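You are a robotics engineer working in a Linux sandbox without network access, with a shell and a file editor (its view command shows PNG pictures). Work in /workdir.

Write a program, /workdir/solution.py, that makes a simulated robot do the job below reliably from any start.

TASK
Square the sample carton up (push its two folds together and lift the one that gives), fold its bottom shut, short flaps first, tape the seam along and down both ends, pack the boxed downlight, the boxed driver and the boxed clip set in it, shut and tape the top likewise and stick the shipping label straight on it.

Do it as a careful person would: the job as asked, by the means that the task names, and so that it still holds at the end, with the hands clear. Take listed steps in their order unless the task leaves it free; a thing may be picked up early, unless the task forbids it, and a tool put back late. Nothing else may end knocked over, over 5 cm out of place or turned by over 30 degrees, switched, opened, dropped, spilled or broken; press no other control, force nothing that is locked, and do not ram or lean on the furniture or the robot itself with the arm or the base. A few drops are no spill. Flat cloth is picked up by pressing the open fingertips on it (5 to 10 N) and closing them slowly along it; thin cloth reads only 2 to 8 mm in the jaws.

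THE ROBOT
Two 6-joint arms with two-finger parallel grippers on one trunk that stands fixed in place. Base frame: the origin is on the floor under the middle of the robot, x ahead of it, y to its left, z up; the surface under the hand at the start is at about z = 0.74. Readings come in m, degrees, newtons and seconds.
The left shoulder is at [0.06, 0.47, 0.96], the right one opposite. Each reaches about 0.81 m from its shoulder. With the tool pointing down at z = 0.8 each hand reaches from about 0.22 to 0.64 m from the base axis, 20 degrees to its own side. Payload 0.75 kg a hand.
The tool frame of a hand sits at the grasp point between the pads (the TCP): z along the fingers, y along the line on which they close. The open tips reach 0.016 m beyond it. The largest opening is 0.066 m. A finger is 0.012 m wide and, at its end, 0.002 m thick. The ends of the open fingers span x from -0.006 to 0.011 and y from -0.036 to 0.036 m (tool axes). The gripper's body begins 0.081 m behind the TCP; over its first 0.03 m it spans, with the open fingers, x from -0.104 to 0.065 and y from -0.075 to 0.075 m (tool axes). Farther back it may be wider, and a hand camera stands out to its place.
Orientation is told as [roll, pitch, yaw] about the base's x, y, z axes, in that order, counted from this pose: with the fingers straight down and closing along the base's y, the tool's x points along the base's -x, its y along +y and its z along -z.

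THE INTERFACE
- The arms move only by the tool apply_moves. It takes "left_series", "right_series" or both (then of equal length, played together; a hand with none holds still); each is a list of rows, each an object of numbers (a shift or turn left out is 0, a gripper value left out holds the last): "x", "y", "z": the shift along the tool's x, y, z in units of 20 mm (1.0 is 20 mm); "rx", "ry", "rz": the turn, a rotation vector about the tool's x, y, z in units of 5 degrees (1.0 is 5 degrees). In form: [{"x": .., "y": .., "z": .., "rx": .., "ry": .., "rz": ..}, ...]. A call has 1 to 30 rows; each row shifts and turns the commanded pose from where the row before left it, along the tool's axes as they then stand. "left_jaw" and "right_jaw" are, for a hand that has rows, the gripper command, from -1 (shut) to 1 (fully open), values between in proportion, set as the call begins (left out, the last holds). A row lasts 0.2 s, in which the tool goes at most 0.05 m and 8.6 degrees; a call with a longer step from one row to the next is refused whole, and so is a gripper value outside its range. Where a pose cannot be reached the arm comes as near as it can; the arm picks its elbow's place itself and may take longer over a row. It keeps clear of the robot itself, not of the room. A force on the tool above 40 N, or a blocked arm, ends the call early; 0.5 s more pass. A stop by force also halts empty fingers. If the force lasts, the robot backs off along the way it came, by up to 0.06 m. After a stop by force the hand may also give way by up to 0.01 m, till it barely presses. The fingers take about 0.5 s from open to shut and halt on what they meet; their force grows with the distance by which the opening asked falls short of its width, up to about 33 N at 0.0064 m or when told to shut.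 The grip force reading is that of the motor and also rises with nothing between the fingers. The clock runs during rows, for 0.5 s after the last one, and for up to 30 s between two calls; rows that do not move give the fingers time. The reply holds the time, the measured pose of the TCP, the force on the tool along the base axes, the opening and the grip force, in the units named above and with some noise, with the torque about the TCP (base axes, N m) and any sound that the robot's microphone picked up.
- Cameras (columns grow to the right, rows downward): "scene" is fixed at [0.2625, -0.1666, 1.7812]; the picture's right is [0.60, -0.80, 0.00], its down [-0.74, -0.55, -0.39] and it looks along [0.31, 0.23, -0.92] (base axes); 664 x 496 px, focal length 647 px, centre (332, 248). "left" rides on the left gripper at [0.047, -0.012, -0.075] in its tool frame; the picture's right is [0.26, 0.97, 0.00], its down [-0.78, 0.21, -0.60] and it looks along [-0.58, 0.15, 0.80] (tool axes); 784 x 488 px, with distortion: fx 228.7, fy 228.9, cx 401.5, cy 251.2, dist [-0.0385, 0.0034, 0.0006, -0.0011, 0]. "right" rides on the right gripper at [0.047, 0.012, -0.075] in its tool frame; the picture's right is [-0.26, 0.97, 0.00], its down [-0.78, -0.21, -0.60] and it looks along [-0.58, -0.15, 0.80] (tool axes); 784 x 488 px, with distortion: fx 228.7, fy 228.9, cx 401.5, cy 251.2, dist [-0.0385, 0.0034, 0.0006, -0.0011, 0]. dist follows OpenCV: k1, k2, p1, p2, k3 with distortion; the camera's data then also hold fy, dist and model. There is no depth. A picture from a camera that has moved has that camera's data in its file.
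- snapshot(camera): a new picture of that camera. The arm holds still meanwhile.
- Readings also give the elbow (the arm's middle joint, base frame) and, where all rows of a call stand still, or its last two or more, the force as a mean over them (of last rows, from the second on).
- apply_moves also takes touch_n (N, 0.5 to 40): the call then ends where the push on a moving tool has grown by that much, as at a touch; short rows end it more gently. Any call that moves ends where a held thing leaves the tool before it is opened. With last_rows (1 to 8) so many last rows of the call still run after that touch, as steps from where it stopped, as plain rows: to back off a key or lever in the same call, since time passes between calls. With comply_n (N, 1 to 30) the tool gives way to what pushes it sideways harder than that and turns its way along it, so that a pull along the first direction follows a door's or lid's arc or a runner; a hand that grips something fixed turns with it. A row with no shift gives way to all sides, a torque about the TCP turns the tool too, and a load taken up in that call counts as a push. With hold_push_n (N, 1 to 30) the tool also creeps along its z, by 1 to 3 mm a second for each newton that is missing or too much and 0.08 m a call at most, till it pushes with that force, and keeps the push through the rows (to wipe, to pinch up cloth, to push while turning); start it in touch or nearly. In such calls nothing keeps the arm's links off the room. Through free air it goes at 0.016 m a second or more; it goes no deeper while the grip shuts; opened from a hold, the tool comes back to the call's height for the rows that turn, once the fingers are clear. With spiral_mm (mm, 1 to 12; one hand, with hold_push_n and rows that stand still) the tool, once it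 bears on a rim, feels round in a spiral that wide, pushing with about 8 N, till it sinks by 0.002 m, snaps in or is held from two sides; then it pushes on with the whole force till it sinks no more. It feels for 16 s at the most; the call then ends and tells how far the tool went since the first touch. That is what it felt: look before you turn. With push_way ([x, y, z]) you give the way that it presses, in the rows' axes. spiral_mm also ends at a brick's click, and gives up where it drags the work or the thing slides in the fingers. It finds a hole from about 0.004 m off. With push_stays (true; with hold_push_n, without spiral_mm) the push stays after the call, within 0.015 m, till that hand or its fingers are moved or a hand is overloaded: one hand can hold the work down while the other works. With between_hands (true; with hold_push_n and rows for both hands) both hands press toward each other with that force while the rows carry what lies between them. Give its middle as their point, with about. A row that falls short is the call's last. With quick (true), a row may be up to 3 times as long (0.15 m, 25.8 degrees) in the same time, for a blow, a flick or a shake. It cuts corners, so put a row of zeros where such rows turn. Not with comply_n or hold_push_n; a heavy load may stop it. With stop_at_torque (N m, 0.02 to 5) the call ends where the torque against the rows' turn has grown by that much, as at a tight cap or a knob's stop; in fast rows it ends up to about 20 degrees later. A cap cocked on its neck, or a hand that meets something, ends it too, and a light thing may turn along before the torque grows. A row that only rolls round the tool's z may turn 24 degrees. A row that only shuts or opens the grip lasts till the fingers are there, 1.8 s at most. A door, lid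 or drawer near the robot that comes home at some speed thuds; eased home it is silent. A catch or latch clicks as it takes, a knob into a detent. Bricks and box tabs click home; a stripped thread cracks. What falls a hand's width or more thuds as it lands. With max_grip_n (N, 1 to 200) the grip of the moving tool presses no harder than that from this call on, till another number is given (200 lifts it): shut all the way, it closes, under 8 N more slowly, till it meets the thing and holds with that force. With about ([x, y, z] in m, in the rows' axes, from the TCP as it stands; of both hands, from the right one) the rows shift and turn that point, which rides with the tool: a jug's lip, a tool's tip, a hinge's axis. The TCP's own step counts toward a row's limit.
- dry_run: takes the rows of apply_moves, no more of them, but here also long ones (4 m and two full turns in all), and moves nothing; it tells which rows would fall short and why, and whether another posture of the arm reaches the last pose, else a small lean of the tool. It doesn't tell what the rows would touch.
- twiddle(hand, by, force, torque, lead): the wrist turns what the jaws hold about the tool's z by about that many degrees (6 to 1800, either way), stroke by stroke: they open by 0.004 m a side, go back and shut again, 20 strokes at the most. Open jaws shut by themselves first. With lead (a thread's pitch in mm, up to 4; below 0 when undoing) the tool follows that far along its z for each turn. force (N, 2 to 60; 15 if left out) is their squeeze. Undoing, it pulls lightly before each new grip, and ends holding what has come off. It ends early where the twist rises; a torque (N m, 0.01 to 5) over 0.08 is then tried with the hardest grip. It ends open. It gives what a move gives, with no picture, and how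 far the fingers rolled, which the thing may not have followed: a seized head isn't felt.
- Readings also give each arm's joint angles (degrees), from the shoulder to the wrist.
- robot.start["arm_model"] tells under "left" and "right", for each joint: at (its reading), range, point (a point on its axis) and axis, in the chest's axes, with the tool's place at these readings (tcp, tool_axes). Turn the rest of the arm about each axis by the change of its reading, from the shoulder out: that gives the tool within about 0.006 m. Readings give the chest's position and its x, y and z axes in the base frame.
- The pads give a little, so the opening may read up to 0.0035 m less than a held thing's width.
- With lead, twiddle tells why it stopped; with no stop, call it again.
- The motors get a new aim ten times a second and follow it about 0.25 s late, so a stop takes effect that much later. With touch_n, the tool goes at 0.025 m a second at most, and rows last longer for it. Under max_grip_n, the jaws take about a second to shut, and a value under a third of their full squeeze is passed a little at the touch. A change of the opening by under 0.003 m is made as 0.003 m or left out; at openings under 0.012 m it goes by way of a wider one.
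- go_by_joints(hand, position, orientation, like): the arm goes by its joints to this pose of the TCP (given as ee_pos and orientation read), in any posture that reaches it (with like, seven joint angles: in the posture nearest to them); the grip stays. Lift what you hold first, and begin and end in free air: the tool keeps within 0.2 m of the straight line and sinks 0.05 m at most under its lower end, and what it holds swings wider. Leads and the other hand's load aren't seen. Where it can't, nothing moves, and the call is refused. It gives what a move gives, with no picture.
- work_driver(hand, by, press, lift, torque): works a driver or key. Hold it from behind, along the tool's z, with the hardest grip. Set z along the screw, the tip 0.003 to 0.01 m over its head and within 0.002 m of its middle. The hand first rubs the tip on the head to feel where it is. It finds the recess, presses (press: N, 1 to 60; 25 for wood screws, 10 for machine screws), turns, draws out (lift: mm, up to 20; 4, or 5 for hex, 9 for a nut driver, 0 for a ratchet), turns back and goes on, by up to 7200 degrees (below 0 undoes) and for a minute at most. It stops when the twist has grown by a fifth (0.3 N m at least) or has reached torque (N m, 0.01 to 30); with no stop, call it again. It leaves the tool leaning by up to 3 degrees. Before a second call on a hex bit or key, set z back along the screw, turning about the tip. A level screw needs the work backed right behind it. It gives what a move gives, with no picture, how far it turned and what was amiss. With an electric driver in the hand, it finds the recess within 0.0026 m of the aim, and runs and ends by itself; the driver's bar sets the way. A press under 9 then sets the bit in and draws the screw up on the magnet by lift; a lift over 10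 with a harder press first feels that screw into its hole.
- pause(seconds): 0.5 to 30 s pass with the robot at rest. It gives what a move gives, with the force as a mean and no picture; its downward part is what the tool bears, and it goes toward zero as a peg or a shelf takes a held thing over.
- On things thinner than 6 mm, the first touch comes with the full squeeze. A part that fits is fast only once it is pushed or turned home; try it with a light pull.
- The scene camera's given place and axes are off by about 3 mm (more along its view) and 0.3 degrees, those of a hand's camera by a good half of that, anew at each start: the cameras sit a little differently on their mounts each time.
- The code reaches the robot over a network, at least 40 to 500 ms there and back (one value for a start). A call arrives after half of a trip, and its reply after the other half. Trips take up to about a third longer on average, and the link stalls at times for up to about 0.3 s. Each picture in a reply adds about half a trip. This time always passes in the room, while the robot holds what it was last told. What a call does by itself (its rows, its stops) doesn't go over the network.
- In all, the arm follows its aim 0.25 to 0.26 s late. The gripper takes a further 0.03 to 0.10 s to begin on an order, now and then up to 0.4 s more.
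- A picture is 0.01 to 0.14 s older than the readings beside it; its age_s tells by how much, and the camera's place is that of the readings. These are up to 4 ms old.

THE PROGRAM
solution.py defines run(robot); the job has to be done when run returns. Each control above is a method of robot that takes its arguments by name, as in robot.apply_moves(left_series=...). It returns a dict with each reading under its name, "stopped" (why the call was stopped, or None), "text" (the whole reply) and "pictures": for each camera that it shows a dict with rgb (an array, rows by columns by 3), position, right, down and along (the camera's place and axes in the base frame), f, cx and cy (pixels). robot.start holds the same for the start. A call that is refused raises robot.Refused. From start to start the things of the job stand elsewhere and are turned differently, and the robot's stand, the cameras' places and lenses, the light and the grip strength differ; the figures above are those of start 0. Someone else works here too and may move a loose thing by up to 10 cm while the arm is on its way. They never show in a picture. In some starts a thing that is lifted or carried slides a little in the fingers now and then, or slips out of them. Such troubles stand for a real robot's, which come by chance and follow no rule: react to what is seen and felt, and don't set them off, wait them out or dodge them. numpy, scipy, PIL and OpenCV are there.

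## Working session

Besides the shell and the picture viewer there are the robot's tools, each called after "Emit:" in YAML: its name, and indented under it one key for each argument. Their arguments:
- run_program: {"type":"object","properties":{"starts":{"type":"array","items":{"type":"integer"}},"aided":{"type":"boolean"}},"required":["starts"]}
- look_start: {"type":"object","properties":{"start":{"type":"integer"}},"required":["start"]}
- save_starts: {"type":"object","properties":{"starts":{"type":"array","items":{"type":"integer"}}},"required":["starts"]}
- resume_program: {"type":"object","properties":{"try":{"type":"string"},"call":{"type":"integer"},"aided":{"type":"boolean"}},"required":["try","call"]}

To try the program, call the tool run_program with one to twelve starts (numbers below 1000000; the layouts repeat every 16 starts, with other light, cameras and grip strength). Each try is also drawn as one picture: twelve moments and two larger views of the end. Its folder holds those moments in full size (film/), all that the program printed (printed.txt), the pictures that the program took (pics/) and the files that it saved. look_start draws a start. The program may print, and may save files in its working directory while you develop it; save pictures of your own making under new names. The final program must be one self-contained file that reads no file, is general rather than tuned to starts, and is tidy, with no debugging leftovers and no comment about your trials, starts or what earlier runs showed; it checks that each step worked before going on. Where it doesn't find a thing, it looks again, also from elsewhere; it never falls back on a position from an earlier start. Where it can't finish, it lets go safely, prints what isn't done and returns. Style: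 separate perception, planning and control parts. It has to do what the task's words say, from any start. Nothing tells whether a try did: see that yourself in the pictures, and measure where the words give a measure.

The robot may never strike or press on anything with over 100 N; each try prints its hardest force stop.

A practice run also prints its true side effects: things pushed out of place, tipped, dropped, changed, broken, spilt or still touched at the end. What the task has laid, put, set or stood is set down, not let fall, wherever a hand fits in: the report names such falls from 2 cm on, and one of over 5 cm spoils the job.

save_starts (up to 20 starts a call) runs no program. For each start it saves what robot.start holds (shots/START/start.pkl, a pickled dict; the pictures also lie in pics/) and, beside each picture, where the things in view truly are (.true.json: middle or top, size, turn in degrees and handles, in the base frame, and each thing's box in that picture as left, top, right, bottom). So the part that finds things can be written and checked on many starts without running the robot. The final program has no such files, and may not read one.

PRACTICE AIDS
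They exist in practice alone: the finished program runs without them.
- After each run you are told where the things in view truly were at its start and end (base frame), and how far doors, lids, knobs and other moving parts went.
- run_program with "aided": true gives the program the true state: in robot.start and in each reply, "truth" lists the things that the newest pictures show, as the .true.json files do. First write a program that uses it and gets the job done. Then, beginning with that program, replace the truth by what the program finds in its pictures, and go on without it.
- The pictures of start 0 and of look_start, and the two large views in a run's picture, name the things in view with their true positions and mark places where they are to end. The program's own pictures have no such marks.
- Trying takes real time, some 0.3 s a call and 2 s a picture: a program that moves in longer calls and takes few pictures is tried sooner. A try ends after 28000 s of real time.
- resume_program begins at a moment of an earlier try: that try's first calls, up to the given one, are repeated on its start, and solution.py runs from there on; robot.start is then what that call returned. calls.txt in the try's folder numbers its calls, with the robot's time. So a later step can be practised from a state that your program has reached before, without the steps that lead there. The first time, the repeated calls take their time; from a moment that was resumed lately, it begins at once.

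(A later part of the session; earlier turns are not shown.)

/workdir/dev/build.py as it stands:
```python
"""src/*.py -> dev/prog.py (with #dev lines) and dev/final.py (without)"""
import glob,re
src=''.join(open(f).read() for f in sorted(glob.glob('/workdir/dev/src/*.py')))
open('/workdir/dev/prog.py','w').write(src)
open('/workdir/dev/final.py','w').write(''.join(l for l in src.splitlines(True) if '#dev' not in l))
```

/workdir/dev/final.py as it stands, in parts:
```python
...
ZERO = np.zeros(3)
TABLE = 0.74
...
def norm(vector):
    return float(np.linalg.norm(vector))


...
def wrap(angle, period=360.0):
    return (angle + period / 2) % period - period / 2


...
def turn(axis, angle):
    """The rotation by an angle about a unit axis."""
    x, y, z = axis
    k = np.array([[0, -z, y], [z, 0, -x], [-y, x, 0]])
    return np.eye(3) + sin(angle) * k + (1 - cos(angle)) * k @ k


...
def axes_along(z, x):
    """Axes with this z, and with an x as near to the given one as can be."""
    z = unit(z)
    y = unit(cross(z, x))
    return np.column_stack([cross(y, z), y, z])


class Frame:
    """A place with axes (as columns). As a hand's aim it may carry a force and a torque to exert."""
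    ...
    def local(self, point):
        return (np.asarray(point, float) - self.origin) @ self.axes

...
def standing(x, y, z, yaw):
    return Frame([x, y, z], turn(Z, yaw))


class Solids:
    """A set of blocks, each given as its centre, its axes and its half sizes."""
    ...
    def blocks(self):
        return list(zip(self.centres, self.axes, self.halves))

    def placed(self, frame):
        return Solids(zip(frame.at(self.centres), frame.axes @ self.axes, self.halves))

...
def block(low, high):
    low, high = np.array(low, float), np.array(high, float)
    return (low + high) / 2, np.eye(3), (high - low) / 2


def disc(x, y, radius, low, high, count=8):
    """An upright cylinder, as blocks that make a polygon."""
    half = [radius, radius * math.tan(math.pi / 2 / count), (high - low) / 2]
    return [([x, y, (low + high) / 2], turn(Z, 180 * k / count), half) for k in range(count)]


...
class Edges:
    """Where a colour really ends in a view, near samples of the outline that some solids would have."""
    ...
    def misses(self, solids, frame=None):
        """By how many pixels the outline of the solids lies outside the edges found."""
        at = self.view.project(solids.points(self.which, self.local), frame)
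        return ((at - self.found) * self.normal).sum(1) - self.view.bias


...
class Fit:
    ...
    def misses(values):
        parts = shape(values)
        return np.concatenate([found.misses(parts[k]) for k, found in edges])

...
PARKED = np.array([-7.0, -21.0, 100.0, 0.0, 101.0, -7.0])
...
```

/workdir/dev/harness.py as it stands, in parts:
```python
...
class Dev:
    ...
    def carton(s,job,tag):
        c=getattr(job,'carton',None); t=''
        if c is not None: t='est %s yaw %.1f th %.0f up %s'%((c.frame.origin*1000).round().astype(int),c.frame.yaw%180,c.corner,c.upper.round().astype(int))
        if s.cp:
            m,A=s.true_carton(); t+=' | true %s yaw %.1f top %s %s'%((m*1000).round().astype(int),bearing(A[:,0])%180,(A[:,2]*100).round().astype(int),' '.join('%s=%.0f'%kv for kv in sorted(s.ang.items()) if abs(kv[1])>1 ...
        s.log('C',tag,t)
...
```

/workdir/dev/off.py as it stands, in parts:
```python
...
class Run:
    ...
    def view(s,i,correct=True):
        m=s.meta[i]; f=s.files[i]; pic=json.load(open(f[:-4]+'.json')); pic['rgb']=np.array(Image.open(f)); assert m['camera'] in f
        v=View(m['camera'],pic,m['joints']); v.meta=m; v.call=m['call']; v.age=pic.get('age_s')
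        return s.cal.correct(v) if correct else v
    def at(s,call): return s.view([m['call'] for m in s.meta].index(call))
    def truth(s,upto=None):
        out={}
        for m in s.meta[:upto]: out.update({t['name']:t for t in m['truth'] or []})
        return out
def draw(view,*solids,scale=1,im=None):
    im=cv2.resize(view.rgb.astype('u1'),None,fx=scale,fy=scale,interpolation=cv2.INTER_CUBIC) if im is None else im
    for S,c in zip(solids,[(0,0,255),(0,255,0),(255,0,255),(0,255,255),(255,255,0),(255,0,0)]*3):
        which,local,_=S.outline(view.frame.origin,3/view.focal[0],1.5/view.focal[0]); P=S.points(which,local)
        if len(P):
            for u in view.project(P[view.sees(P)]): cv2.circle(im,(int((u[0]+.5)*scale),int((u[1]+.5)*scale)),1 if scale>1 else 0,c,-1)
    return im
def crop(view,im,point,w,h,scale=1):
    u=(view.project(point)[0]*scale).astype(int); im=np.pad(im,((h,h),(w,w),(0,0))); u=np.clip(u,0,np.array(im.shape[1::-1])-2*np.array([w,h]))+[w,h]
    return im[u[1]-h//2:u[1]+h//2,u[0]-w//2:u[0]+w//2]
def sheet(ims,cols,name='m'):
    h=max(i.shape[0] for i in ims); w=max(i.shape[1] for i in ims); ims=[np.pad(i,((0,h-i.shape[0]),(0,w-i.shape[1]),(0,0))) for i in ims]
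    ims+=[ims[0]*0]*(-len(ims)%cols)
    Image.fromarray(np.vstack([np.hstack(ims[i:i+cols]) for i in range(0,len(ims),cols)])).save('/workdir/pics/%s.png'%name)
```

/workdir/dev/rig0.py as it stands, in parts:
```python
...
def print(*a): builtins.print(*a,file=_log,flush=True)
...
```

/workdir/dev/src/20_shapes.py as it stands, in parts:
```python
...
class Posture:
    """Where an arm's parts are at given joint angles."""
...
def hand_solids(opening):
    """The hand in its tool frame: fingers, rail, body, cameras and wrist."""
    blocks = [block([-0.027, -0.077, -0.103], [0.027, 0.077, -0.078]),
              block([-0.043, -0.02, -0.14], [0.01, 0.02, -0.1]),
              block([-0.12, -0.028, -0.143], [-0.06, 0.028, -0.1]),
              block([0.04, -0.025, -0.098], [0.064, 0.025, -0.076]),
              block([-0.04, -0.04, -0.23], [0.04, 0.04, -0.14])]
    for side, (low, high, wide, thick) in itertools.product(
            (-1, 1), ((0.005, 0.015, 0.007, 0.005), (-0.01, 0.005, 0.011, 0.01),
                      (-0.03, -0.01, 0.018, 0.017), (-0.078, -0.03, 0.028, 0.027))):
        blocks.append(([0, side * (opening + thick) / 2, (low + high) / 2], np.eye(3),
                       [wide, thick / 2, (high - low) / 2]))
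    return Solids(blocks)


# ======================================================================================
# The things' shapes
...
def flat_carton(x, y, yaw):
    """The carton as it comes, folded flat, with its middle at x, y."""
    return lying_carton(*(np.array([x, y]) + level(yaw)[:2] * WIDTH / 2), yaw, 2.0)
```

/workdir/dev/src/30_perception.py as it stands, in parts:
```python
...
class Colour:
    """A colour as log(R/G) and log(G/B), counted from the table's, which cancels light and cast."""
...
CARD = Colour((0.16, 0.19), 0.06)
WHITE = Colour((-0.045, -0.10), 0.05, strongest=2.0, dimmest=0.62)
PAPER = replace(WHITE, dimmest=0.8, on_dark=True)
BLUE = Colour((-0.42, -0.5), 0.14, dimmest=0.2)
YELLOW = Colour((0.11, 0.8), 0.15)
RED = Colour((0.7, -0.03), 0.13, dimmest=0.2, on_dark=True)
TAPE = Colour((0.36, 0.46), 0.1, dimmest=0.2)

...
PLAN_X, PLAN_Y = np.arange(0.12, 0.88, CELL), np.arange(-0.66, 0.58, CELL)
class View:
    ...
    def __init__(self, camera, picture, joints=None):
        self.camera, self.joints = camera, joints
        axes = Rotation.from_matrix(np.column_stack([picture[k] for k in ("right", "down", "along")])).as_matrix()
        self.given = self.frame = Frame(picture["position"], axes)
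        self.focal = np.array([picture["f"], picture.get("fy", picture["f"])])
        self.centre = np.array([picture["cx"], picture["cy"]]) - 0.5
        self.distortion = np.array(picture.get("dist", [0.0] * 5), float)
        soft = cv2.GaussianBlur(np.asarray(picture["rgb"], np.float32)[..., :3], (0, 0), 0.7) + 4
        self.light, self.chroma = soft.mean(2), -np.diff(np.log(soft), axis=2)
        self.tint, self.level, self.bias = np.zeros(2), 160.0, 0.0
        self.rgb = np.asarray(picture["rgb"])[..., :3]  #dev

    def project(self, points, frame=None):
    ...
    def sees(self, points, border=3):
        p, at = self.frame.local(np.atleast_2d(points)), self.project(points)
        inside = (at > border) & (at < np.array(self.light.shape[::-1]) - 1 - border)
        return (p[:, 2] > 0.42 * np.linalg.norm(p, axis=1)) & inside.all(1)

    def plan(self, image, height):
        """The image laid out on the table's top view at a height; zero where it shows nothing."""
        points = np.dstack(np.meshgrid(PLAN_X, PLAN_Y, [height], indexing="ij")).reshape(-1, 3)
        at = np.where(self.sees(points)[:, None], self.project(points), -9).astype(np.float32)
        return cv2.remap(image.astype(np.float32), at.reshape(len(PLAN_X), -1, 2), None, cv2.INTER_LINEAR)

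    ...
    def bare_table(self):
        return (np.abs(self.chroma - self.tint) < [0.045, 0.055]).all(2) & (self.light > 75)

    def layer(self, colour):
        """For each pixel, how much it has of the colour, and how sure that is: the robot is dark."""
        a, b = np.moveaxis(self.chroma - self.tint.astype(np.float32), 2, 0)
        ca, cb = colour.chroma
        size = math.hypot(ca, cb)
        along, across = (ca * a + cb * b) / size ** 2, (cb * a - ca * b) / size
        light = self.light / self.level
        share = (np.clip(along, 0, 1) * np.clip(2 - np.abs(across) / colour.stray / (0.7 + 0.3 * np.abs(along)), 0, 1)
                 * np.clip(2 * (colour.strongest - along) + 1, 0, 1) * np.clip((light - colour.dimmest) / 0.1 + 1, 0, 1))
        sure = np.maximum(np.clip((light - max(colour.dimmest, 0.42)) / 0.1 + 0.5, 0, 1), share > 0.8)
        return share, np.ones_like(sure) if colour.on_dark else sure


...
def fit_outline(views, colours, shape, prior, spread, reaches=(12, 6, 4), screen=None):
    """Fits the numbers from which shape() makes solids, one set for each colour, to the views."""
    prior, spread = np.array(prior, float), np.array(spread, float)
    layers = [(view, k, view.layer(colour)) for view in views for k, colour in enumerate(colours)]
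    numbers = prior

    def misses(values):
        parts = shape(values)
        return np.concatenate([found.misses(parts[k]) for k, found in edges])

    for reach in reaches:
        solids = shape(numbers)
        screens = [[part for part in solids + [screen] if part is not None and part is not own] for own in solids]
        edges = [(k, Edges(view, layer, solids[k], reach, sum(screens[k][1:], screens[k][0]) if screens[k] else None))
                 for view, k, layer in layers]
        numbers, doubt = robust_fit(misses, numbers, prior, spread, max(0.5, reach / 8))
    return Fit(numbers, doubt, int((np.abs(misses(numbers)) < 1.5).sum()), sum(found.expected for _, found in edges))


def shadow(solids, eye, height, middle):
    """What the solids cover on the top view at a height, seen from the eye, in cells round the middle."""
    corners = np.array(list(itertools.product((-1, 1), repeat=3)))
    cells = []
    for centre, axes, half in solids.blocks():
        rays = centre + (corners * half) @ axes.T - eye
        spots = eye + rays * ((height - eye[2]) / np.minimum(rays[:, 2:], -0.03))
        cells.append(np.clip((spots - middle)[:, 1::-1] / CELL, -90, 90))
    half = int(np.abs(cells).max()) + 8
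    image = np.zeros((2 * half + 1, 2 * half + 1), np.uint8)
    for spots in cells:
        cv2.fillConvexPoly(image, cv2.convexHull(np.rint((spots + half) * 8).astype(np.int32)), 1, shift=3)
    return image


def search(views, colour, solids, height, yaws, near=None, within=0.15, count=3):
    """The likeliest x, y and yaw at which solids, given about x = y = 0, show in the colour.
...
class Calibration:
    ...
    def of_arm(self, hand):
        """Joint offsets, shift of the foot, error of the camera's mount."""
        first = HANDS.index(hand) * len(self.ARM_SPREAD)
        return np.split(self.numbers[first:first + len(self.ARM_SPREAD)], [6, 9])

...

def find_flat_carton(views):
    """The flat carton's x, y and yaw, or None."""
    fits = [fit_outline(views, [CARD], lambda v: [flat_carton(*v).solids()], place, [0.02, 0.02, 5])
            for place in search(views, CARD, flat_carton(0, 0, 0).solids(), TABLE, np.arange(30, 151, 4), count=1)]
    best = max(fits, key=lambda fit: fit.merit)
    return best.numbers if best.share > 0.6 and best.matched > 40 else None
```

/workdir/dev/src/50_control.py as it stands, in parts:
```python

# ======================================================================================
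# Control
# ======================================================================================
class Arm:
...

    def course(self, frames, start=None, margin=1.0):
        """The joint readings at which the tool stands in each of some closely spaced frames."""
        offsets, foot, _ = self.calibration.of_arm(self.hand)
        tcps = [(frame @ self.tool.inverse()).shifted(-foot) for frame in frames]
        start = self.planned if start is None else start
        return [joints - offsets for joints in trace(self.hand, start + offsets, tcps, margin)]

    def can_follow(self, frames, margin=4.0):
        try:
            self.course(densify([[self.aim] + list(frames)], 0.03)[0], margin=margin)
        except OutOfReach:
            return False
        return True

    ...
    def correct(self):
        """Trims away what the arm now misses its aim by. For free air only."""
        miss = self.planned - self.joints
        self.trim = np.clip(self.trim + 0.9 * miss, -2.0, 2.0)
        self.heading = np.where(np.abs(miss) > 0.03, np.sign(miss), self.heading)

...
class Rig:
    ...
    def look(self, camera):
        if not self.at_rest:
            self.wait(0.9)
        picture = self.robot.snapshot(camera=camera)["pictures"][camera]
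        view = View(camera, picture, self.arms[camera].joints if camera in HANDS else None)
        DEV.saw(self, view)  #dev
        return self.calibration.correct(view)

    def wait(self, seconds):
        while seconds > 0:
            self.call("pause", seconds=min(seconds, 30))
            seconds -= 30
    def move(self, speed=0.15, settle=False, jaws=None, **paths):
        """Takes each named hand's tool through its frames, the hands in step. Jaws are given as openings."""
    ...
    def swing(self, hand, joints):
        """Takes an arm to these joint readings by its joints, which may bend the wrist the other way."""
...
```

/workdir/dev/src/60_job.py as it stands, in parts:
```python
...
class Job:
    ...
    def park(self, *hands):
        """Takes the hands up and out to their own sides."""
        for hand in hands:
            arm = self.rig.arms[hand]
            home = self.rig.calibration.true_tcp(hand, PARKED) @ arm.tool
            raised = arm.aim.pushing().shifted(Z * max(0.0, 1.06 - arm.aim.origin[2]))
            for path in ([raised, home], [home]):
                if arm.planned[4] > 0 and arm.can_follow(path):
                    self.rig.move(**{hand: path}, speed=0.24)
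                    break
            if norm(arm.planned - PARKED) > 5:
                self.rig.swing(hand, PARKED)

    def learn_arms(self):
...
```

View /workdir/pics/m.png

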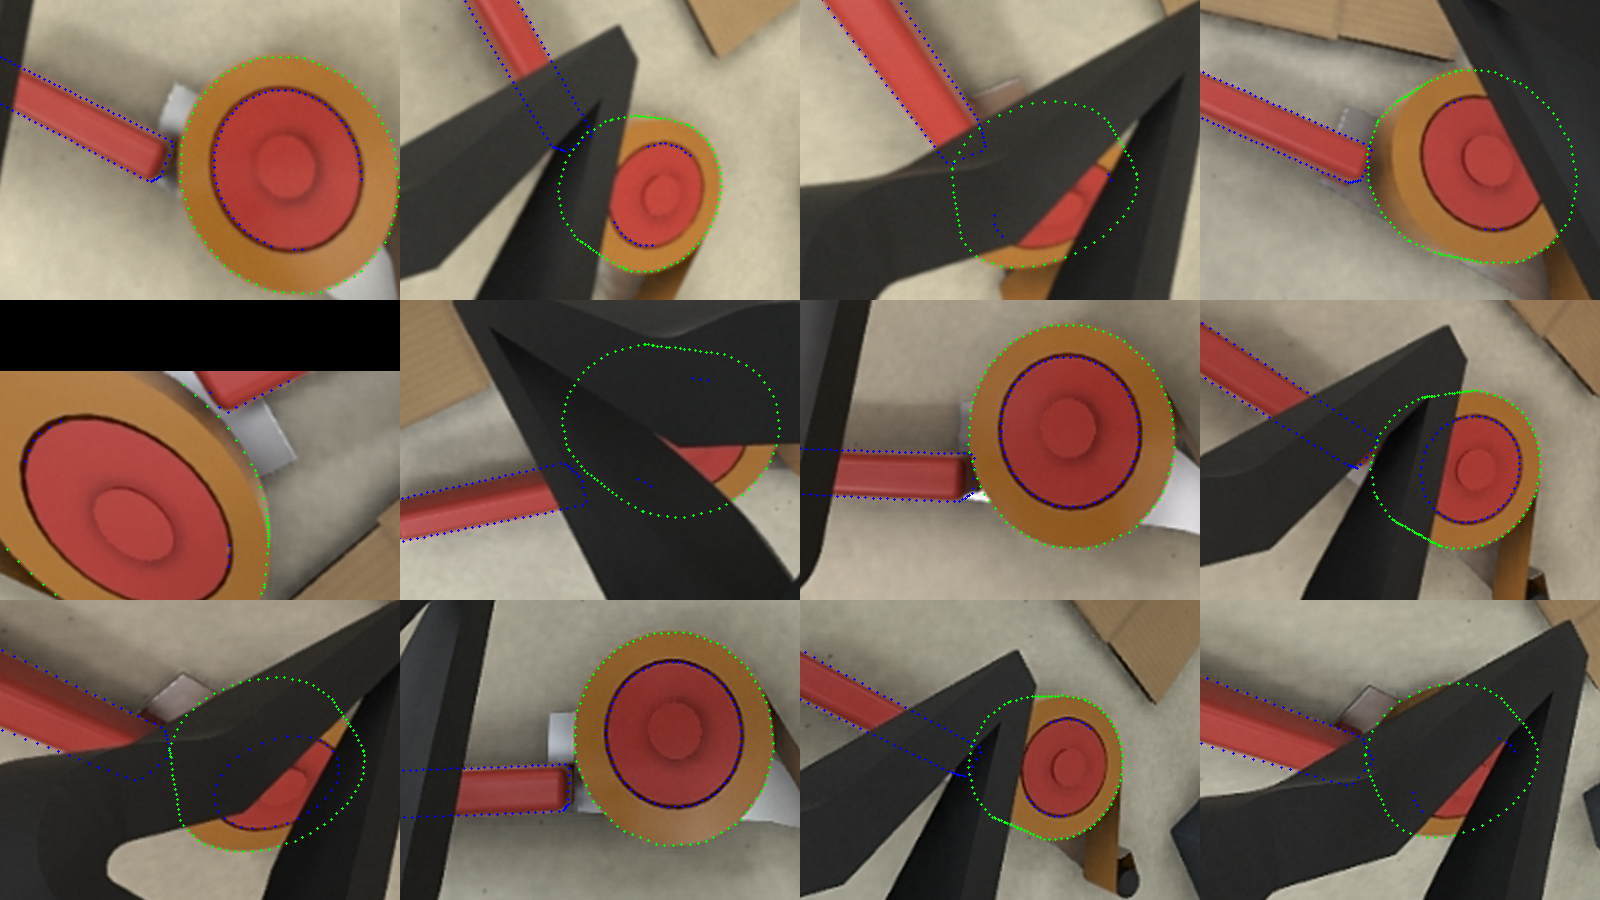

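```bash
cd /workdir; python3 - <<'E'
p='/workdir/dev/src/20_shapes.py'; s=open(p).read()
s+='''

BOX_SIZES = {"downlight": (0.165, 0.055, 0.042), "driver": (0.12, 0.046, 0.032), "clip set": (0.075, 0.05, 0.03)}


@dataclass
class Box:
    """A box about its middle, x along its length; its size is given as it lies."""
    frame: Frame
    size: np.ndarray

    def solids(self):
        return Solids([(self.frame.origin, self.frame.axes, self.size / 2)])


def lying_box(size, x, y, yaw):
    return Box(standing(x, y, TABLE + size[2] / 2, yaw), np.array(size))


# The tape gun about the middle of its bulk: x from handle to roller, y toward the roll, z across the tape.
GUN_HALF_WIDTH = 0.029
ROLLER, ROLLER_RADIUS = np.array([0.1425, -0.0515, 0.0]), 0.011
ROLL = (0.0365, 0.0102)
GUN_HANDLE = Solids([block([-0.152, -0.0264, -0.0147], [-0.024, -0.006, 0.0147])])
GUN_HUBS = [Solids(disc(*ROLL, 0.036, z - 0.0005, z + 0.0005)) for z in (0.025, -0.025)]
GUN_ROLL = Solids(disc(*ROLL, 0.053, -0.025, 0.025))
GUN_BULK = GUN_HANDLE + GUN_ROLL + Solids([block([-0.03, -0.03, -0.029], [0.09, 0.01, 0.025]),
                                           block([0.09, -0.063, -0.029], [0.154, -0.015, 0.027])])


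def lying_gun(x, y, yaw, over=False):
    return Frame([x, y, TABLE + GUN_HALF_WIDTH], turn(Z, yaw) @ turn(X, 180 * over))


# The label about its middle, x pointing along it toward its feeder.
LABEL_HALF = np.array([0.057, 0.038, 0.0002])
LABEL = Solids([block(-LABEL_HALF, LABEL_HALF)])
FEEDER_HEIGHT = 0.075
FEEDER = Solids([block([-0.034, -0.06, -FEEDER_HEIGHT], [0.086, 0.06, 0.0])])
'''
open(p,'w').write(s)
p='/workdir/dev/src/30_perception.py'; s=open(p).read()
s=s.replace('''RED = Colour((0.7, -0.03), 0.13, dimmest=0.2, on_dark=True)
''','''RED = Colour((0.7, -0.03), 0.13, dimmest=0.2)
HUB = replace(RED, on_dark=True)
''')
i=s.index('def find_flat_carton')
s=s[:i]+'''BOX_COLOURS = {"downlight": WHITE, "driver": BLUE, "clip set": YELLOW}
GUN_COLOURS = [RED, HUB, HUB, TAPE]


def nearest_views(views, point, count=7):
    return sorted((view for view in views if view.sees(point)[0]), key=lambda v: norm(v.frame.origin - point))[:count]


def best_fit(views, colours, shape, places, height):
    """The best of the fits from several places (x, y, yaw), or None where none is borne out."""
    fits = []
    for place in places:
        near = nearest_views(views, np.r_[place[:2], height])
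        if near:
            fits.append(fit_outline(near, colours, shape, place, [0.012, 0.012, 6]))
    fits = [fit for fit in fits if fit.share > 0.6 and fit.matched >= 15 and fit.doubt[:2].max() < 0.003]
    return max(fits, key=lambda fit: fit.share + 0.001 * min(fit.matched, 100), default=None)


def find_flat_carton(views):
    """The flat carton's x, y and yaw, or None."""
    places = search(views, CARD, flat_carton(0, 0, 0).solids(), TABLE, np.arange(30, 151, 4), count=1)
    fit = best_fit(views, [CARD], lambda v: [flat_carton(*v).solids()], places, TABLE)
    return fit and fit.numbers


def find_box(views, name, near=None):
    """The named box where it lies on the table, on a broad or on a narrow side, or None."""
    length, wide, high = BOX_SIZES[name]
    colour, found = BOX_COLOURS[name], []
    for size in ((length, wide, high), (length, high, wide)):
        places = search(views, colour, lying_box(size, 0, 0, 0).solids(), TABLE + size[2], np.arange(0, 180, 9), near,
                        count=5 if near is None else 2)
        fit = best_fit(views, [colour], lambda v: [lying_box(size, *v).solids()], places, TABLE + size[2])
        if fit:
            found.append((fit.share, lying_box(size, *fit.numbers)))
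            DEV.fit = fit  #dev
            if fit.share > 0.85:
                break
    return max(found, key=lambda pair: pair[0])[1] if found else None


def gun_parts(frame):
    return [part.placed(frame) for part in [GUN_HANDLE, *GUN_HUBS, GUN_ROLL]]


def find_gun(views, near=None):
    """The frame of the tape gun where it lies on the table, on either side, or None."""
    found = []
    for over in (False, True):
        red = (GUN_HANDLE + GUN_HUBS[over]).placed(lying_gun(0, 0, 0, over))
        places = search(views, RED, red, TABLE + 0.048, np.arange(-180, 180, 8), near, count=2)
        fit = best_fit(views, GUN_COLOURS, lambda v: gun_parts(lying_gun(*v, over)), places, TABLE + 0.04)
        if fit:
            found.append((fit.share, lying_gun(*fit.numbers, over)))
            DEV.fit = fit  #dev
            if fit.share > 0.8:
                break
    return max(found, key=lambda pair: pair[0])[1] if found else None


def find_label(views):
    """The frame of the label on its feeder, or None."""
    height = TABLE + FEEDER_HEIGHT
    places = []
    for view in views:
        dark = (view.light < 0.55 * view.level).astype(np.float32)
        places.append((view.plan(view.layer(PAPER)[0], height), view.plan(dark, height)))
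    paper, dark = (sum(plans) for plans in zip(*places))
    best = (0.0, None)
    for yaw in np.arange(-60, 61, 6):
        white, feeder = (shadow(part.placed(standing(0, 0, height, yaw)), 100 * Z, height, ZERO, 32).astype(np.float32)
                         for part in (LABEL, FEEDER))
        score = cv2.filter2D(paper, -1, white / white.sum()) * cv2.filter2D(dark, -1, feeder * (1 - white))
        i, j = np.unravel_index(score.argmax(), score.shape)
        best = max(best, (score.max(), (PLAN_X[i], PLAN_Y[j], yaw)), key=lambda pair: pair[0])
    fit = best[1] and best_fit(views, [PAPER], lambda v: [LABEL.placed(standing(*v[:2], height, v[2]))], best[1:], height)
    DEV.fit = fit  #dev
    return fit and standing(*fit.numbers[:2], height, fit.numbers[2])


def find_table(views):
    """The top view's cells that most pictures show as table, or as card that lies on it."""
    votes = np.zeros((len(PLAN_X), len(PLAN_Y)))
    for view in views:
        lit = view.light > 0.5 * view.level
        table = view.bare_table() | (view.layer(CARD)[0] > 0.6)
        votes += view.plan(np.where(table, 1.0, -0.5 * lit - 0.02), TABLE)
    return cv2.medianBlur((votes > 0).astype(np.uint8), 5) > 0
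'''
s=s.replace('''def shadow(solids, eye, height, middle):''','''def shadow(solids, eye, height, middle, half=None):''').replace('''    half = int(np.abs(cells).max()) + 8''','''    half = half or int(np.abs(cells).max()) + 8''')
open(p,'w').write(s)
E
python3 dev/build.py; cat > dev/t_find.py <<'E'
from off import *
class D: fit=None
prog.DEV=D
ims=[]
for r in sorted(glob.glob('/workdir/runs/%s*'%sys.argv[1])):
    R=Run(r); T=R.truth(19); V=[R.view(i) for i in range(19)]; m=R.meta[0]; o,A,_=m['cp']
    gauge=np.r_[(R.job.carton.frame.origin-(o-A[:,1]*0.085))[:2],0]; s=r[-7:]; t0=time.time()
    for VV in (V,V[:1]):
      for n,key,f,per in (('downlight','boxed downlight',find_box,180),('driver','boxed driver',find_box,180),('clip set','boxed clip set',find_box,180),(None,'red tape gun',find_gun,360),(None,'shipping label',find_label,90)):
        D.fit=None; x=f(VV,n) if n else f(VV)
        if x is None: s+=' | NONE'; continue
        F=getattr(x,'frame',x); t=T[key]; e=(F.origin-gauge-t['centre'])*1000
        s+=' |%3.0f%3.0f%5.1f %2.0f%%'%(e[0],e[1],wrap(F.yaw-t['yaw'],per),D.fit.share*100)+('S' if n and x.size[1]<x.size[2] else '')
      s+=' %.0fs\n       '%(time.time()-t0)
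    print(s.rstrip()); ims.append(np.dstack([find_table(V)[::-1,::-1].astype('u1')*255]*3))
sheet(ims,4)
E
./py dev/t_find.py 056
```

```text
Traceback (most recent call last):
  File "/workdir/dev/t_find.py", line 10, in <module>
    D.fit=None; x=f(VV,n) if n else f(VV)
                  ~^^^^^^
  File "/workdir/dev/prog.py", line 731, in find_box
    places = search(views, colour, lying_box(size, 0, 0, 0).solids(), TABLE + size[2], np.arange(0, 180, 9), near,
  File "/workdir/dev/prog.py", line 605, in search
    inside = shadow(solids.placed(standing(*middle, yaw)), eye, height, middle)
  File "/workdir/dev/prog.py", line 582, in shadow
    half = half or int(np.abs(cells).max()) + 8
           ^^^^^^^^^^^^^^^^^^^^^^^^^^^^^^^^^^^^
ValueError: The truth value of an array with more than one element is ambiguous. Use a.any() or a.all()
```

View /workdir/pics/m.png

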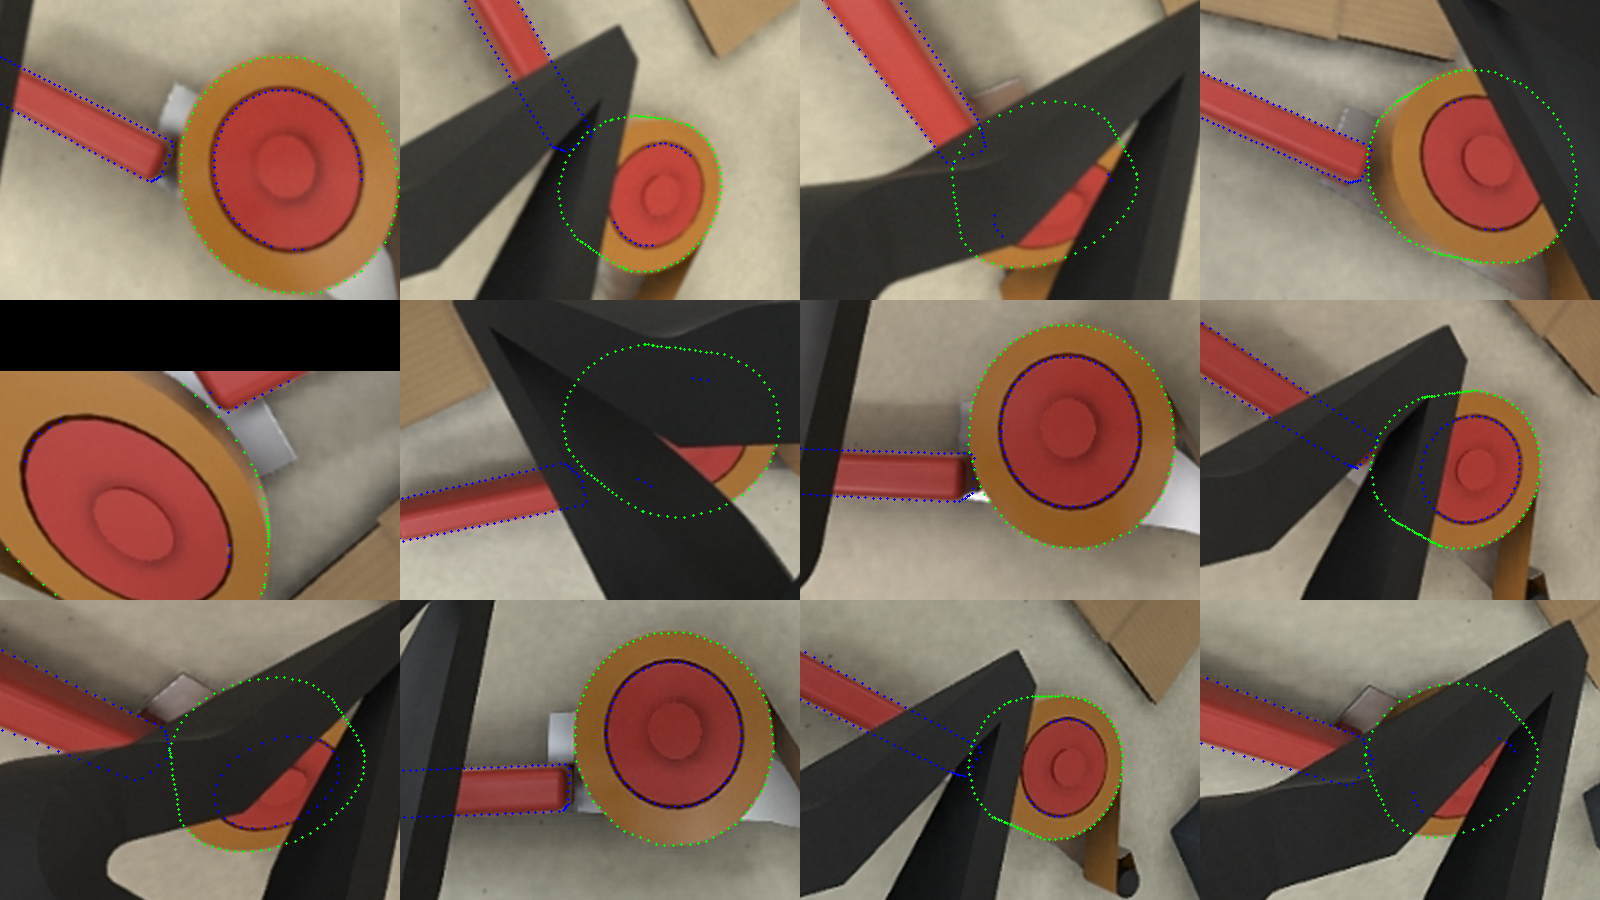

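```bash
cd /workdir; python3 - <<'E'
p='/workdir/dev/src/30_perception.py'; s=open(p).read()
s=s.replace('middle, half=None):','middle, radius=None):').replace('''    half = half or int(np.abs(cells).max()) + 8
    image = np.zeros((2 * half + 1, 2 * half + 1), np.uint8)''','''    radius = radius or int(np.abs(cells).max()) + 8
    image = np.zeros((2 * radius + 1, 2 * radius + 1), np.uint8)''').replace('(spots + half) * 8','(spots + radius) * 8')
open(p,'w').write(s)
E
python3 dev/build.py; ./py dev/t_find.py 056
```

```text
_start1 |  3 -1 -0.6 78% |  2  1 -0.1 86% | NONE | -4  1 -0.1 77% | NONE 5s
        |  2 -1 -0.1 81% |  0  1  0.7 88% |  1  0 -0.4 89% | NONE |  1 -5  0.4 100% 6s
start10 | -2 -1 -0.2 75% | -1 -1  0.1 86% | NONE | NONE | -0  1  0.5 65% 5s
        | NONE | -2  1 -0.6 82% | -2  2  0.4 94% | NONE | NONE 6s
start11 | -2  1  0.5 97% | NONE | NONE |  1 -1  0.2 81% | NONE 4s
        | -1  1  0.5 100% | -2  1  0.3 100% | -2  0 -0.2 92% |  3 -3 -0.0 100% |  1 -2  1.1 72% 5s
start12 | -1 -1 -0.3 87% | -0 -2 -0.2 91% | NONE |  1  0 -0.2 87% | NONE 4s
        | -0 -0 -0.7 100% |  1 -2 -0.1 81% | NONE |  0 -0 -0.3 99% | -2 -1  1.8 80% 4s
start15 |  1 -1  0.3 99% |  1 -0 -0.0 94% | NONE | 70  4139.5 64% | NONE 5s
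        |  2  0  0.2 100% |  2  0  0.0 97% |  1  0 -0.0 90% | -1 -2 -0.2 99% | -1 -2 -0.0 100% 5s
_start2 | -1 -0  0.3 85% | -0 -0  0.4 86% | NONE | -0  0  0.3 82% | NONE 4s
        | -1 -2 -0.3 100% | -2 -0  0.7 84% | NONE |  0  2  0.1 100% | -3  3 -0.3 81% 5s
_start5 | -1 -1 -0.2 90% | -0 -1 -0.5 88% | NONE | -1  1  0.2 87% | NONE 4s
        | -1 -1 -0.0 100% | -1 -2  1.4 63% |  0 -3 -2.0 84% | -1  1 -0.0 99% | -2  1 -0.5 85% 5s
_start8 |  0 -2 -0.0 88% | -0 -1  0.0 92% |  1 -1  0.1 85% | -0 -0 -0.0 86% | NONE 4s
        | -1 -2 -0.3 100% | -0 -1 -0.8 96% |  0 -2 -0.4 92% | -0  0 -0.1 99% | -2  2  0.7 73% 5s
```

```bash
cd /workdir; cat > /tmp/t.py <<'E'
from off import *
ims=[]
def show(r,key,colour,solids,idx):
    R=Run(r); T=R.truth(19); V=[R.view(i) for i in range(19)]; o,A,_=R.meta[0]['cp']; gauge=np.r_[(R.job.carton.frame.origin-(o-A[:,1]*0.085))[:2],0]
    t=T[key]; c=t['centre']+gauge; S=solids(t).placed(standing(*c,t['yaw'])); N=nearest_views(V,c,19)
    for v in [V[0]]+[N[i] for i in idx]:
        L=v.layer(colour); E=Edges(v,L,S,4); print(key[:9],v.camera[0],E.expected,len(E.found),np.median(E.misses(S)).round(1) if len(E.found) else '',end='; ')
        ims.append(crop(v,draw(v,S,scale=3),c,260,220,3)); im=cv2.resize((np.dstack([L[0],L[0],np.maximum(L[0],.5*(1-L[1]))])*255).astype('u1'),None,fx=3,fy=3,interpolation=0); ims.append(crop(v,draw(v,S,scale=3,im=im),c,260,220,3))
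    print()
show('056_start12','boxed clip set',YELLOW,lambda t:Solids([block(-np.array(t['size'])/2,np.array(t['size'])/2)]),[0,1])
show('056_start11','boxed driver',BLUE,lambda t:Solids([block(-np.array(t['size'])/2,np.array(t['size'])/2)]),[0,1])
show('056_start2','shipping label',PAPER,lambda t:LABEL,[0,1])
show('056_start8','shipping label',PAPER,lambda t:LABEL,[0,2])
sheet(ims,6)
E
./py /tmp/t.py
```

```text
boxed cli s 24 20 -0.3; boxed cli l 19 19 -1.3; boxed cli l 13 8 -1.6; 
boxed dri s 31 31 1.0; boxed dri l 26 26 0.3; boxed dri l 3 3 -0.3; 
shipping  s 26 5 2.3; shipping  r 44 0 ; shipping  r 42 2 3.8; 
shipping  s 26 2 4.1; shipping  r 40 2 3.7; shipping  r 36 2 2.2; 
```

View /workdir/pics/m.png

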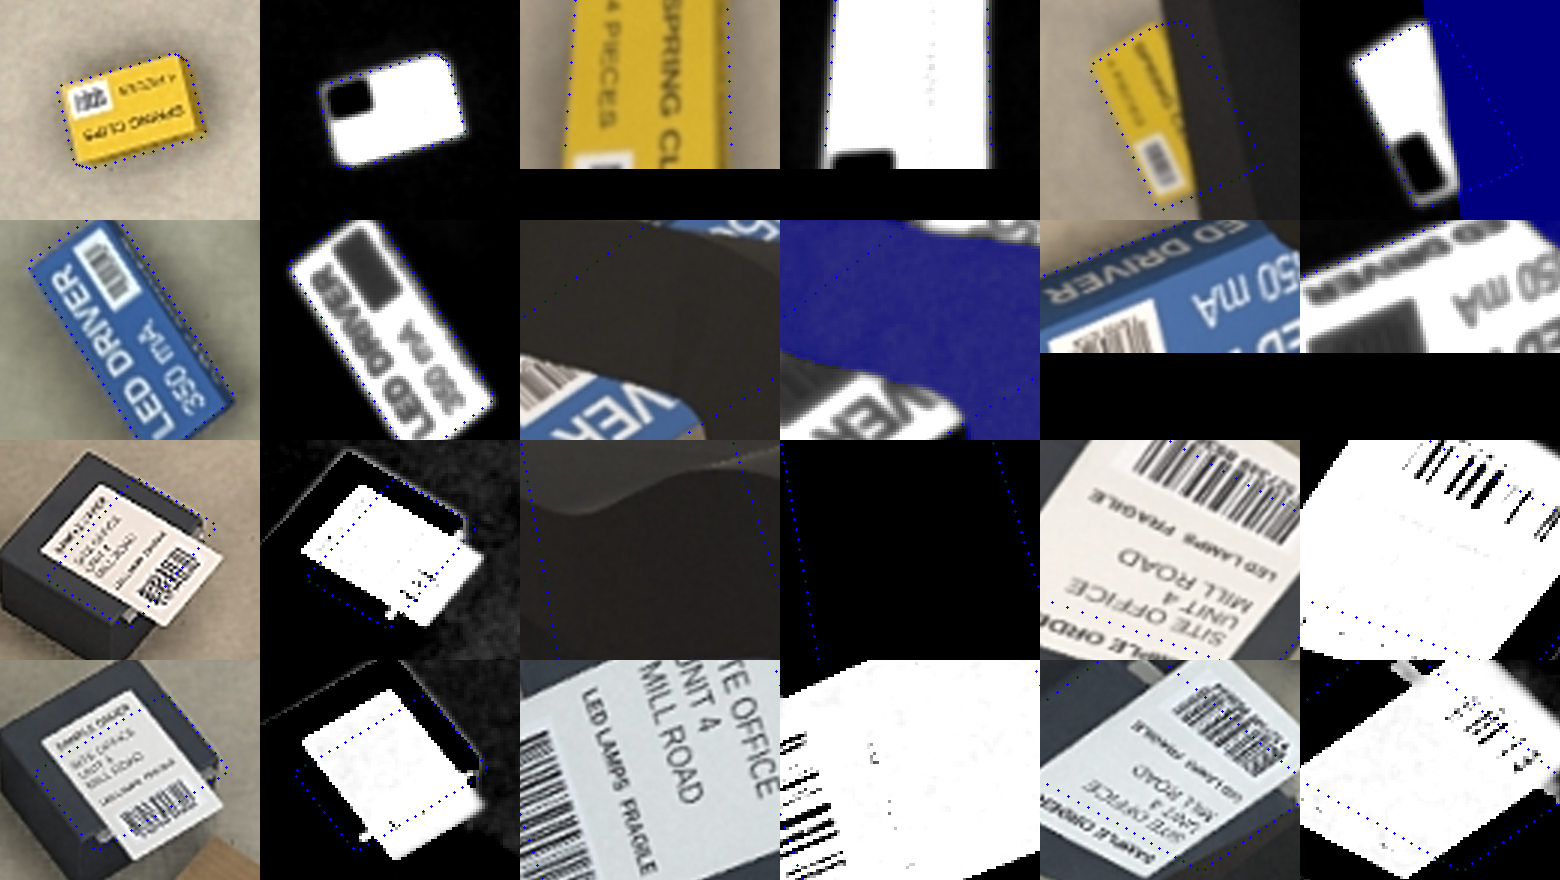

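```bash
cd /workdir; python3 - <<'E'
p='/workdir/dev/src/30_perception.py'; s=open(p).read()
s=s.replace('YELLOW = Colour((0.11, 0.8), 0.15)','YELLOW = Colour((0.12, 1.05), 0.17)').replace('BLUE = Colour((-0.42, -0.5), 0.14, dimmest=0.2)','BLUE = Colour((-0.42, -0.5), 0.14, dimmest=0.15)')
s=s.replace('''        self.tint, self.level, self.bias = np.zeros(2), 160.0, 0.0
''','''        self.tint, self.level, self.bias = np.zeros(2), 160.0, 0.0
        self.clear = np.ones(self.light.shape, np.uint8)
''')
s=s.replace('''    def plan(self, image, height):''','''    def hide(self, solids):
        """Marks the pixels that these solids cover as telling nothing."""
        for part in solids.blocks():
            skin = Solids([part]).skin(0.03)
            ahead = self.frame.local(skin)[:, 2] > 0.003
            if ahead.sum() >= 3:
                cv2.fillConvexPoly(self.clear, cv2.convexHull(self.project(skin[ahead]).astype(np.int32)), 0)

    def shows(self, point):
        return bool(self.sees(point)[0] and self.clear[tuple(self.project(point)[0, ::-1].astype(int))])

    def plan(self, image, height):''')
s=s.replace('''        return share, np.ones_like(sure) if colour.on_dark else sure
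''','''        return share, self.clear * (np.ones_like(sure) if colour.on_dark else sure)
''')
s=s.replace("sorted((view for view in views if view.sees(point)[0]), key=lambda v: norm(v.frame.origin - point))[:count]","sorted((view for view in views if view.sees(point)[0]),\n                  key=lambda view: norm(view.frame.origin - point) + 1.0 * (not view.shows(point)))[:count]")
s=s.replace("int((np.abs(misses(numbers)) < 1.5).sum()), sum(","int((np.abs(misses(numbers)) < 1.8).sum()), sum(")
s=s.replace("places.append((view.plan(view.layer(PAPER)[0], height), view.plan(dark, height)))","places.append((view.plan(view.layer(PAPER)[0] * view.clear, height), view.plan(dark * view.clear, height)))")
s=s.replace("np.where(table, 1.0, -0.5 * lit - 0.02), TABLE)","np.where(table, 1.0, -0.5 * lit - 0.02) * view.clear, TABLE)")
open(p,'w').write(s)
p='/workdir/dev/src/20_shapes.py'; s=open(p).read()
s=s.replace('''# ======================================================================================
# The things' shapes''','''def arm_solids(hand, joints, opening):
    posture = Posture(hand, joints)
    links = [((a + b) / 2, axes_along(b - a, posture.hinges[1]), [thick, thick, norm(b - a) / 2])
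             for a, b, thick in ((posture.shoulder, posture.elbow, 0.045), (posture.elbow, posture.wrist, 0.035))]
    return hand_solids(opening).placed(posture.tcp) + Solids(links)


# ======================================================================================
# The things' shapes''').replace("    return Solids(blocks)\n\n\ndef arm","    return Solids(blocks)\n\n\ndef arm")
open(p,'w').write(s)
p='/workdir/dev/src/50_control.py'; s=open(p).read()
s=s.replace('''        return self.calibration.correct(view)
''','''        self.calibration.correct(view)
        for arm in self.arms.values():
            view.hide(arm.solids())
        return view
''')
s=s.replace('''    def course(self, frames''','''    def solids(self):
        offsets, foot, _ = self.calibration.of_arm(self.hand)
        return arm_solids(self.hand, self.joints + offsets, self.opening).placed(Frame(foot))

    def course(self, frames''')
open(p,'w').write(s)
p='/workdir/dev/off.py'; s=open(p).read()
s=s.replace("        return s.cal.correct(v) if correct else v","""        s.cal.correct(v)
        for h,(q,op) in m['arms'].items(): o,f,_=s.cal.of_arm(h); v.hide(arm_solids(h,q+o,op).placed(Frame(f)))
        return v""")
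open(p,'w').write(s)
p='/workdir/dev/src/60_job.py'; s=open(p).read()
s=s.replace('''            for path in ([raised, home], [home]):
                if arm.planned[4] > 0 and arm.can_follow(path):
                    self.rig.move(**{hand: path}, speed=0.24)
                    break
            if norm(arm.planned - PARKED) > 5:
                self.rig.swing(hand, PARKED)
''','''            for path in ([raised, home], [home]):
                if arm.planned[4] > 0 and arm.can_follow(path):
                    self.rig.move(**{hand: path}, speed=0.24)
                    break
            self.rig.swing(hand, PARKED)
''')
open(p,'w').write(s)
E
python3 dev/build.py; ./py dev/t_find.py 056; cp pics/m.png pics/tab.png; ./py - <<'E'
from off import *
R=Run('056_start11'); ims=[]
for i in (0,3,12):
    v=R.view(i); im=v.rgb.copy(); im[v.clear==0,0]=np.minimum(im[v.clear==0,0].astype(int)+70,255); ims.append(cv2.resize(im,(520,330)))
t=np.array(Image.open('/workdir/pics/tab.png')); im=np.hstack(ims); t=np.pad(t,((0,0),(0,im.shape[1]-t.shape[1]),(0,0)))
Image.fromarray(np.vstack([im,t])).save('/workdir/pics/m.png')
E
```

```text
_start1 |  2 -1 -0.4 86% |  2  1 -0.2 89% | NONE | NONE | -2 -2 -0.7 91% 5s
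        |  2 -1 -0.1 81% | NONE | -0 -0 -0.3 85% | NONE | NONE 7s
start10 | NONE | -1 -1  0.1 90% | NONE | 62 45-169.4 61% | -1 -0  0.0 93% 5s
        | NONE | -2  1 -0.6 82% | -1  2  0.7 91% | NONE | NONE 6s
start11 | -1  0  0.2 87% | NONE | NONE |  1 -1  0.3 90% | -1 -0  0.3 86% 5s
        | -1  1  0.5 100% | -2  1  0.3 100% | -2 -0 -0.5 81% |  3 -3 -0.0 100% |  1 -2  1.1 84% 5s
start12 | -1 -1 -0.3 83% |  0 -2 -0.3 93% | NONE |  0  0 -0.3 91% | -2  0  0.1 84% 4s
        | -0 -0 -0.7 100% |  1 -2 -0.1 84% | NONE |  0 -0 -0.3 100% | -2 -1  1.8 90% 5s
start15 |  2 -1  0.1 100% |  1  0 -0.0 94% | NONE | 70  4139.7 67% | -2  0  0.1 92% 4s
        |  2  0  0.2 100% |  2  0  0.0 100% |  0  1  0.0 90% | -1 -2 -0.2 99% | -1 -2 -0.0 100% 5s
_start2 | -1 -1  0.2 94% | -0 -0  0.4 86% | NONE | 70 29-145.6 63% | -1  1  0.2 89% 4s
        | -1 -2 -0.3 100% | -2 -0  0.7 88% | NONE |  0  2  0.1 100% | -3  3 -0.3 96% 5s
_start5 | -1 -1 -0.2 61% | -0 -1 -0.5 90% | NONE | 69 30-145.3 62% | -2 -0 -0.2 97% 5s
        | -1 -1 -0.0 100% | -1 -2  1.4 63% | -0 -2 -0.0 78% | -1  1 -0.0 100% | -2  1 -0.5 94% 6s
_start8 | -0 -3  0.2 90% | -0 -1 -0.0 89% | NONE | -0 -0 -0.0 90% | -1  1 -0.2 92% 4s
        | -1 -2 -0.3 100% | -0 -1 -0.8 96% |  1 -2 -0.1 75% | -0  0 -0.1 99% | -2  2  0.7 88% 4s
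```

```bash
cd /workdir; ./py - <<'E'
from off import *
for r in ('056_start12','056_start11','056_start1'):
    R=Run('/workdir/runs/'+r); T=R.truth(19); V=[R.view(i) for i in range(19)]; o,A,_=R.meta[0]['cp']; gauge=np.r_[(R.job.carton.frame.origin-(o-A[:,1]*0.085))[:2],0]
    for n in ('clip set','driver'):
        t=T['boxed '+n]; c=t['centre']+gauge; size=BOX_SIZES[n]; S=lying_box(size,*c[:2],t['yaw']).solids(); col=BOX_COLOURS[n]
        print(r,n,c[:2]*1000,t['yaw'],np.array(search(V,col,lying_box(size,0,0,0).solids(),TABLE+size[2],np.arange(0,180,9),count=2))*[1000,1000,1])
        s=''
        for v in nearest_views(V,c):
            E=Edges(v,v.layer(col),S,4); m=E.misses(S); u=v.project(c)[0].astype(int); s+=' %s %d/%d %.1f (%.2f %.2f)'%(v.camera[0],len(m),E.expected,np.median(m) if len(m) else 0,*(v.chroma[u[1],u[0]]-v.tint))
        print('   ',s)
E
```

```text
056_start12 clip set [549.1 331.1] 90.0 [[ 432. -448.  135.]
 [ 492. -452.   45.]]
     r 11/12 0.7 (0.17 1.23) r 12/12 1.0 (0.16 1.21) r 8/8 0.9 (0.16 1.18) r 8/8 0.9 (0.17 1.15) s 19/24 0.0 (0.13 1.09) l 11/11 -2.1 (0.13 1.12) l 4/4 -0.6 (0.11 0.94)
056_start12 driver [415.1 121.1] 97.0 [[412. 120.  99.]
 [416.  80.  99.]]
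     l 29/29 -1.0 (-0.44 -0.55) l 36/38 -0.2 (-0.32 -0.45) l 33/36 0.1 (-0.28 -0.42) l 18/18 -1.0 (-0.28 -0.42) l 22/22 -0.3 (-0.34 -0.45) r 15/18 0.3 (-0.32 -0.43) r 13/15 -0.1 (-0.25 -0.38)
056_start11 clip set [326.9 294. ] -37.0 [[312. 292.  45.]
 [320. 244. 144.]]
     l 21/24 2.0 (0.10 0.82) l 14/14 1.0 (0.05 0.37) l 17/17 0.1 (-0.08 0.09) r 8/8 0.8 (0.01 0.10) r 14/14 0.8 (0.02 0.13) r 14/14 0.6 (0.12 0.81) r 9/9 1.4 (0.06 0.28)
056_start11 driver [310.9 424. ] 6.0 [[ 352. -404.  153.]
 [ 308.  396.  162.]]
     r 10/15 0.4 (-0.43 -0.51) r 7/10 0.9 (-0.36 -0.47) r 3/7 1.3 (-0.21 -0.32) r 7/7 1.3 (-0.34 -0.43) r 10/12 0.6 (-0.32 -0.43) r 9/12 0.6 (-0.21 -0.34) s 31/31 1.0 (-0.53 -0.59)
056_start1 clip set [239.9 281.4] -101.0 [[252. 284. 126.]
 [256. 244.  54.]]
     l 18/19 -0.1 (0.13 0.95) l 28/32 0.2 (0.12 0.94) l 14/20 1.9 (0.12 0.93) l 20/24 -0.4 (0.12 0.90) r 12/14 -0.2 (0.13 0.98) r 14/16 -0.2 (0.14 1.02) r 12/14 0.1 (0.11 0.67)
056_start1 driver [342.9 223.4] 52.0 [[344. 220.  45.]
 [324. 184.  63.]]
     l 40/42 0.3 (-0.27 -0.41) l 22/28 0.7 (-0.32 -0.45) l 27/27 0.7 (-0.43 -0.54) l 24/24 0.8 (-0.20 -0.31) r 16/17 0.9 (-0.23 -0.34) r 20/20 0.1 (-0.23 -0.34) r 13/19 0.1 (-0.30 -0.42)
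```

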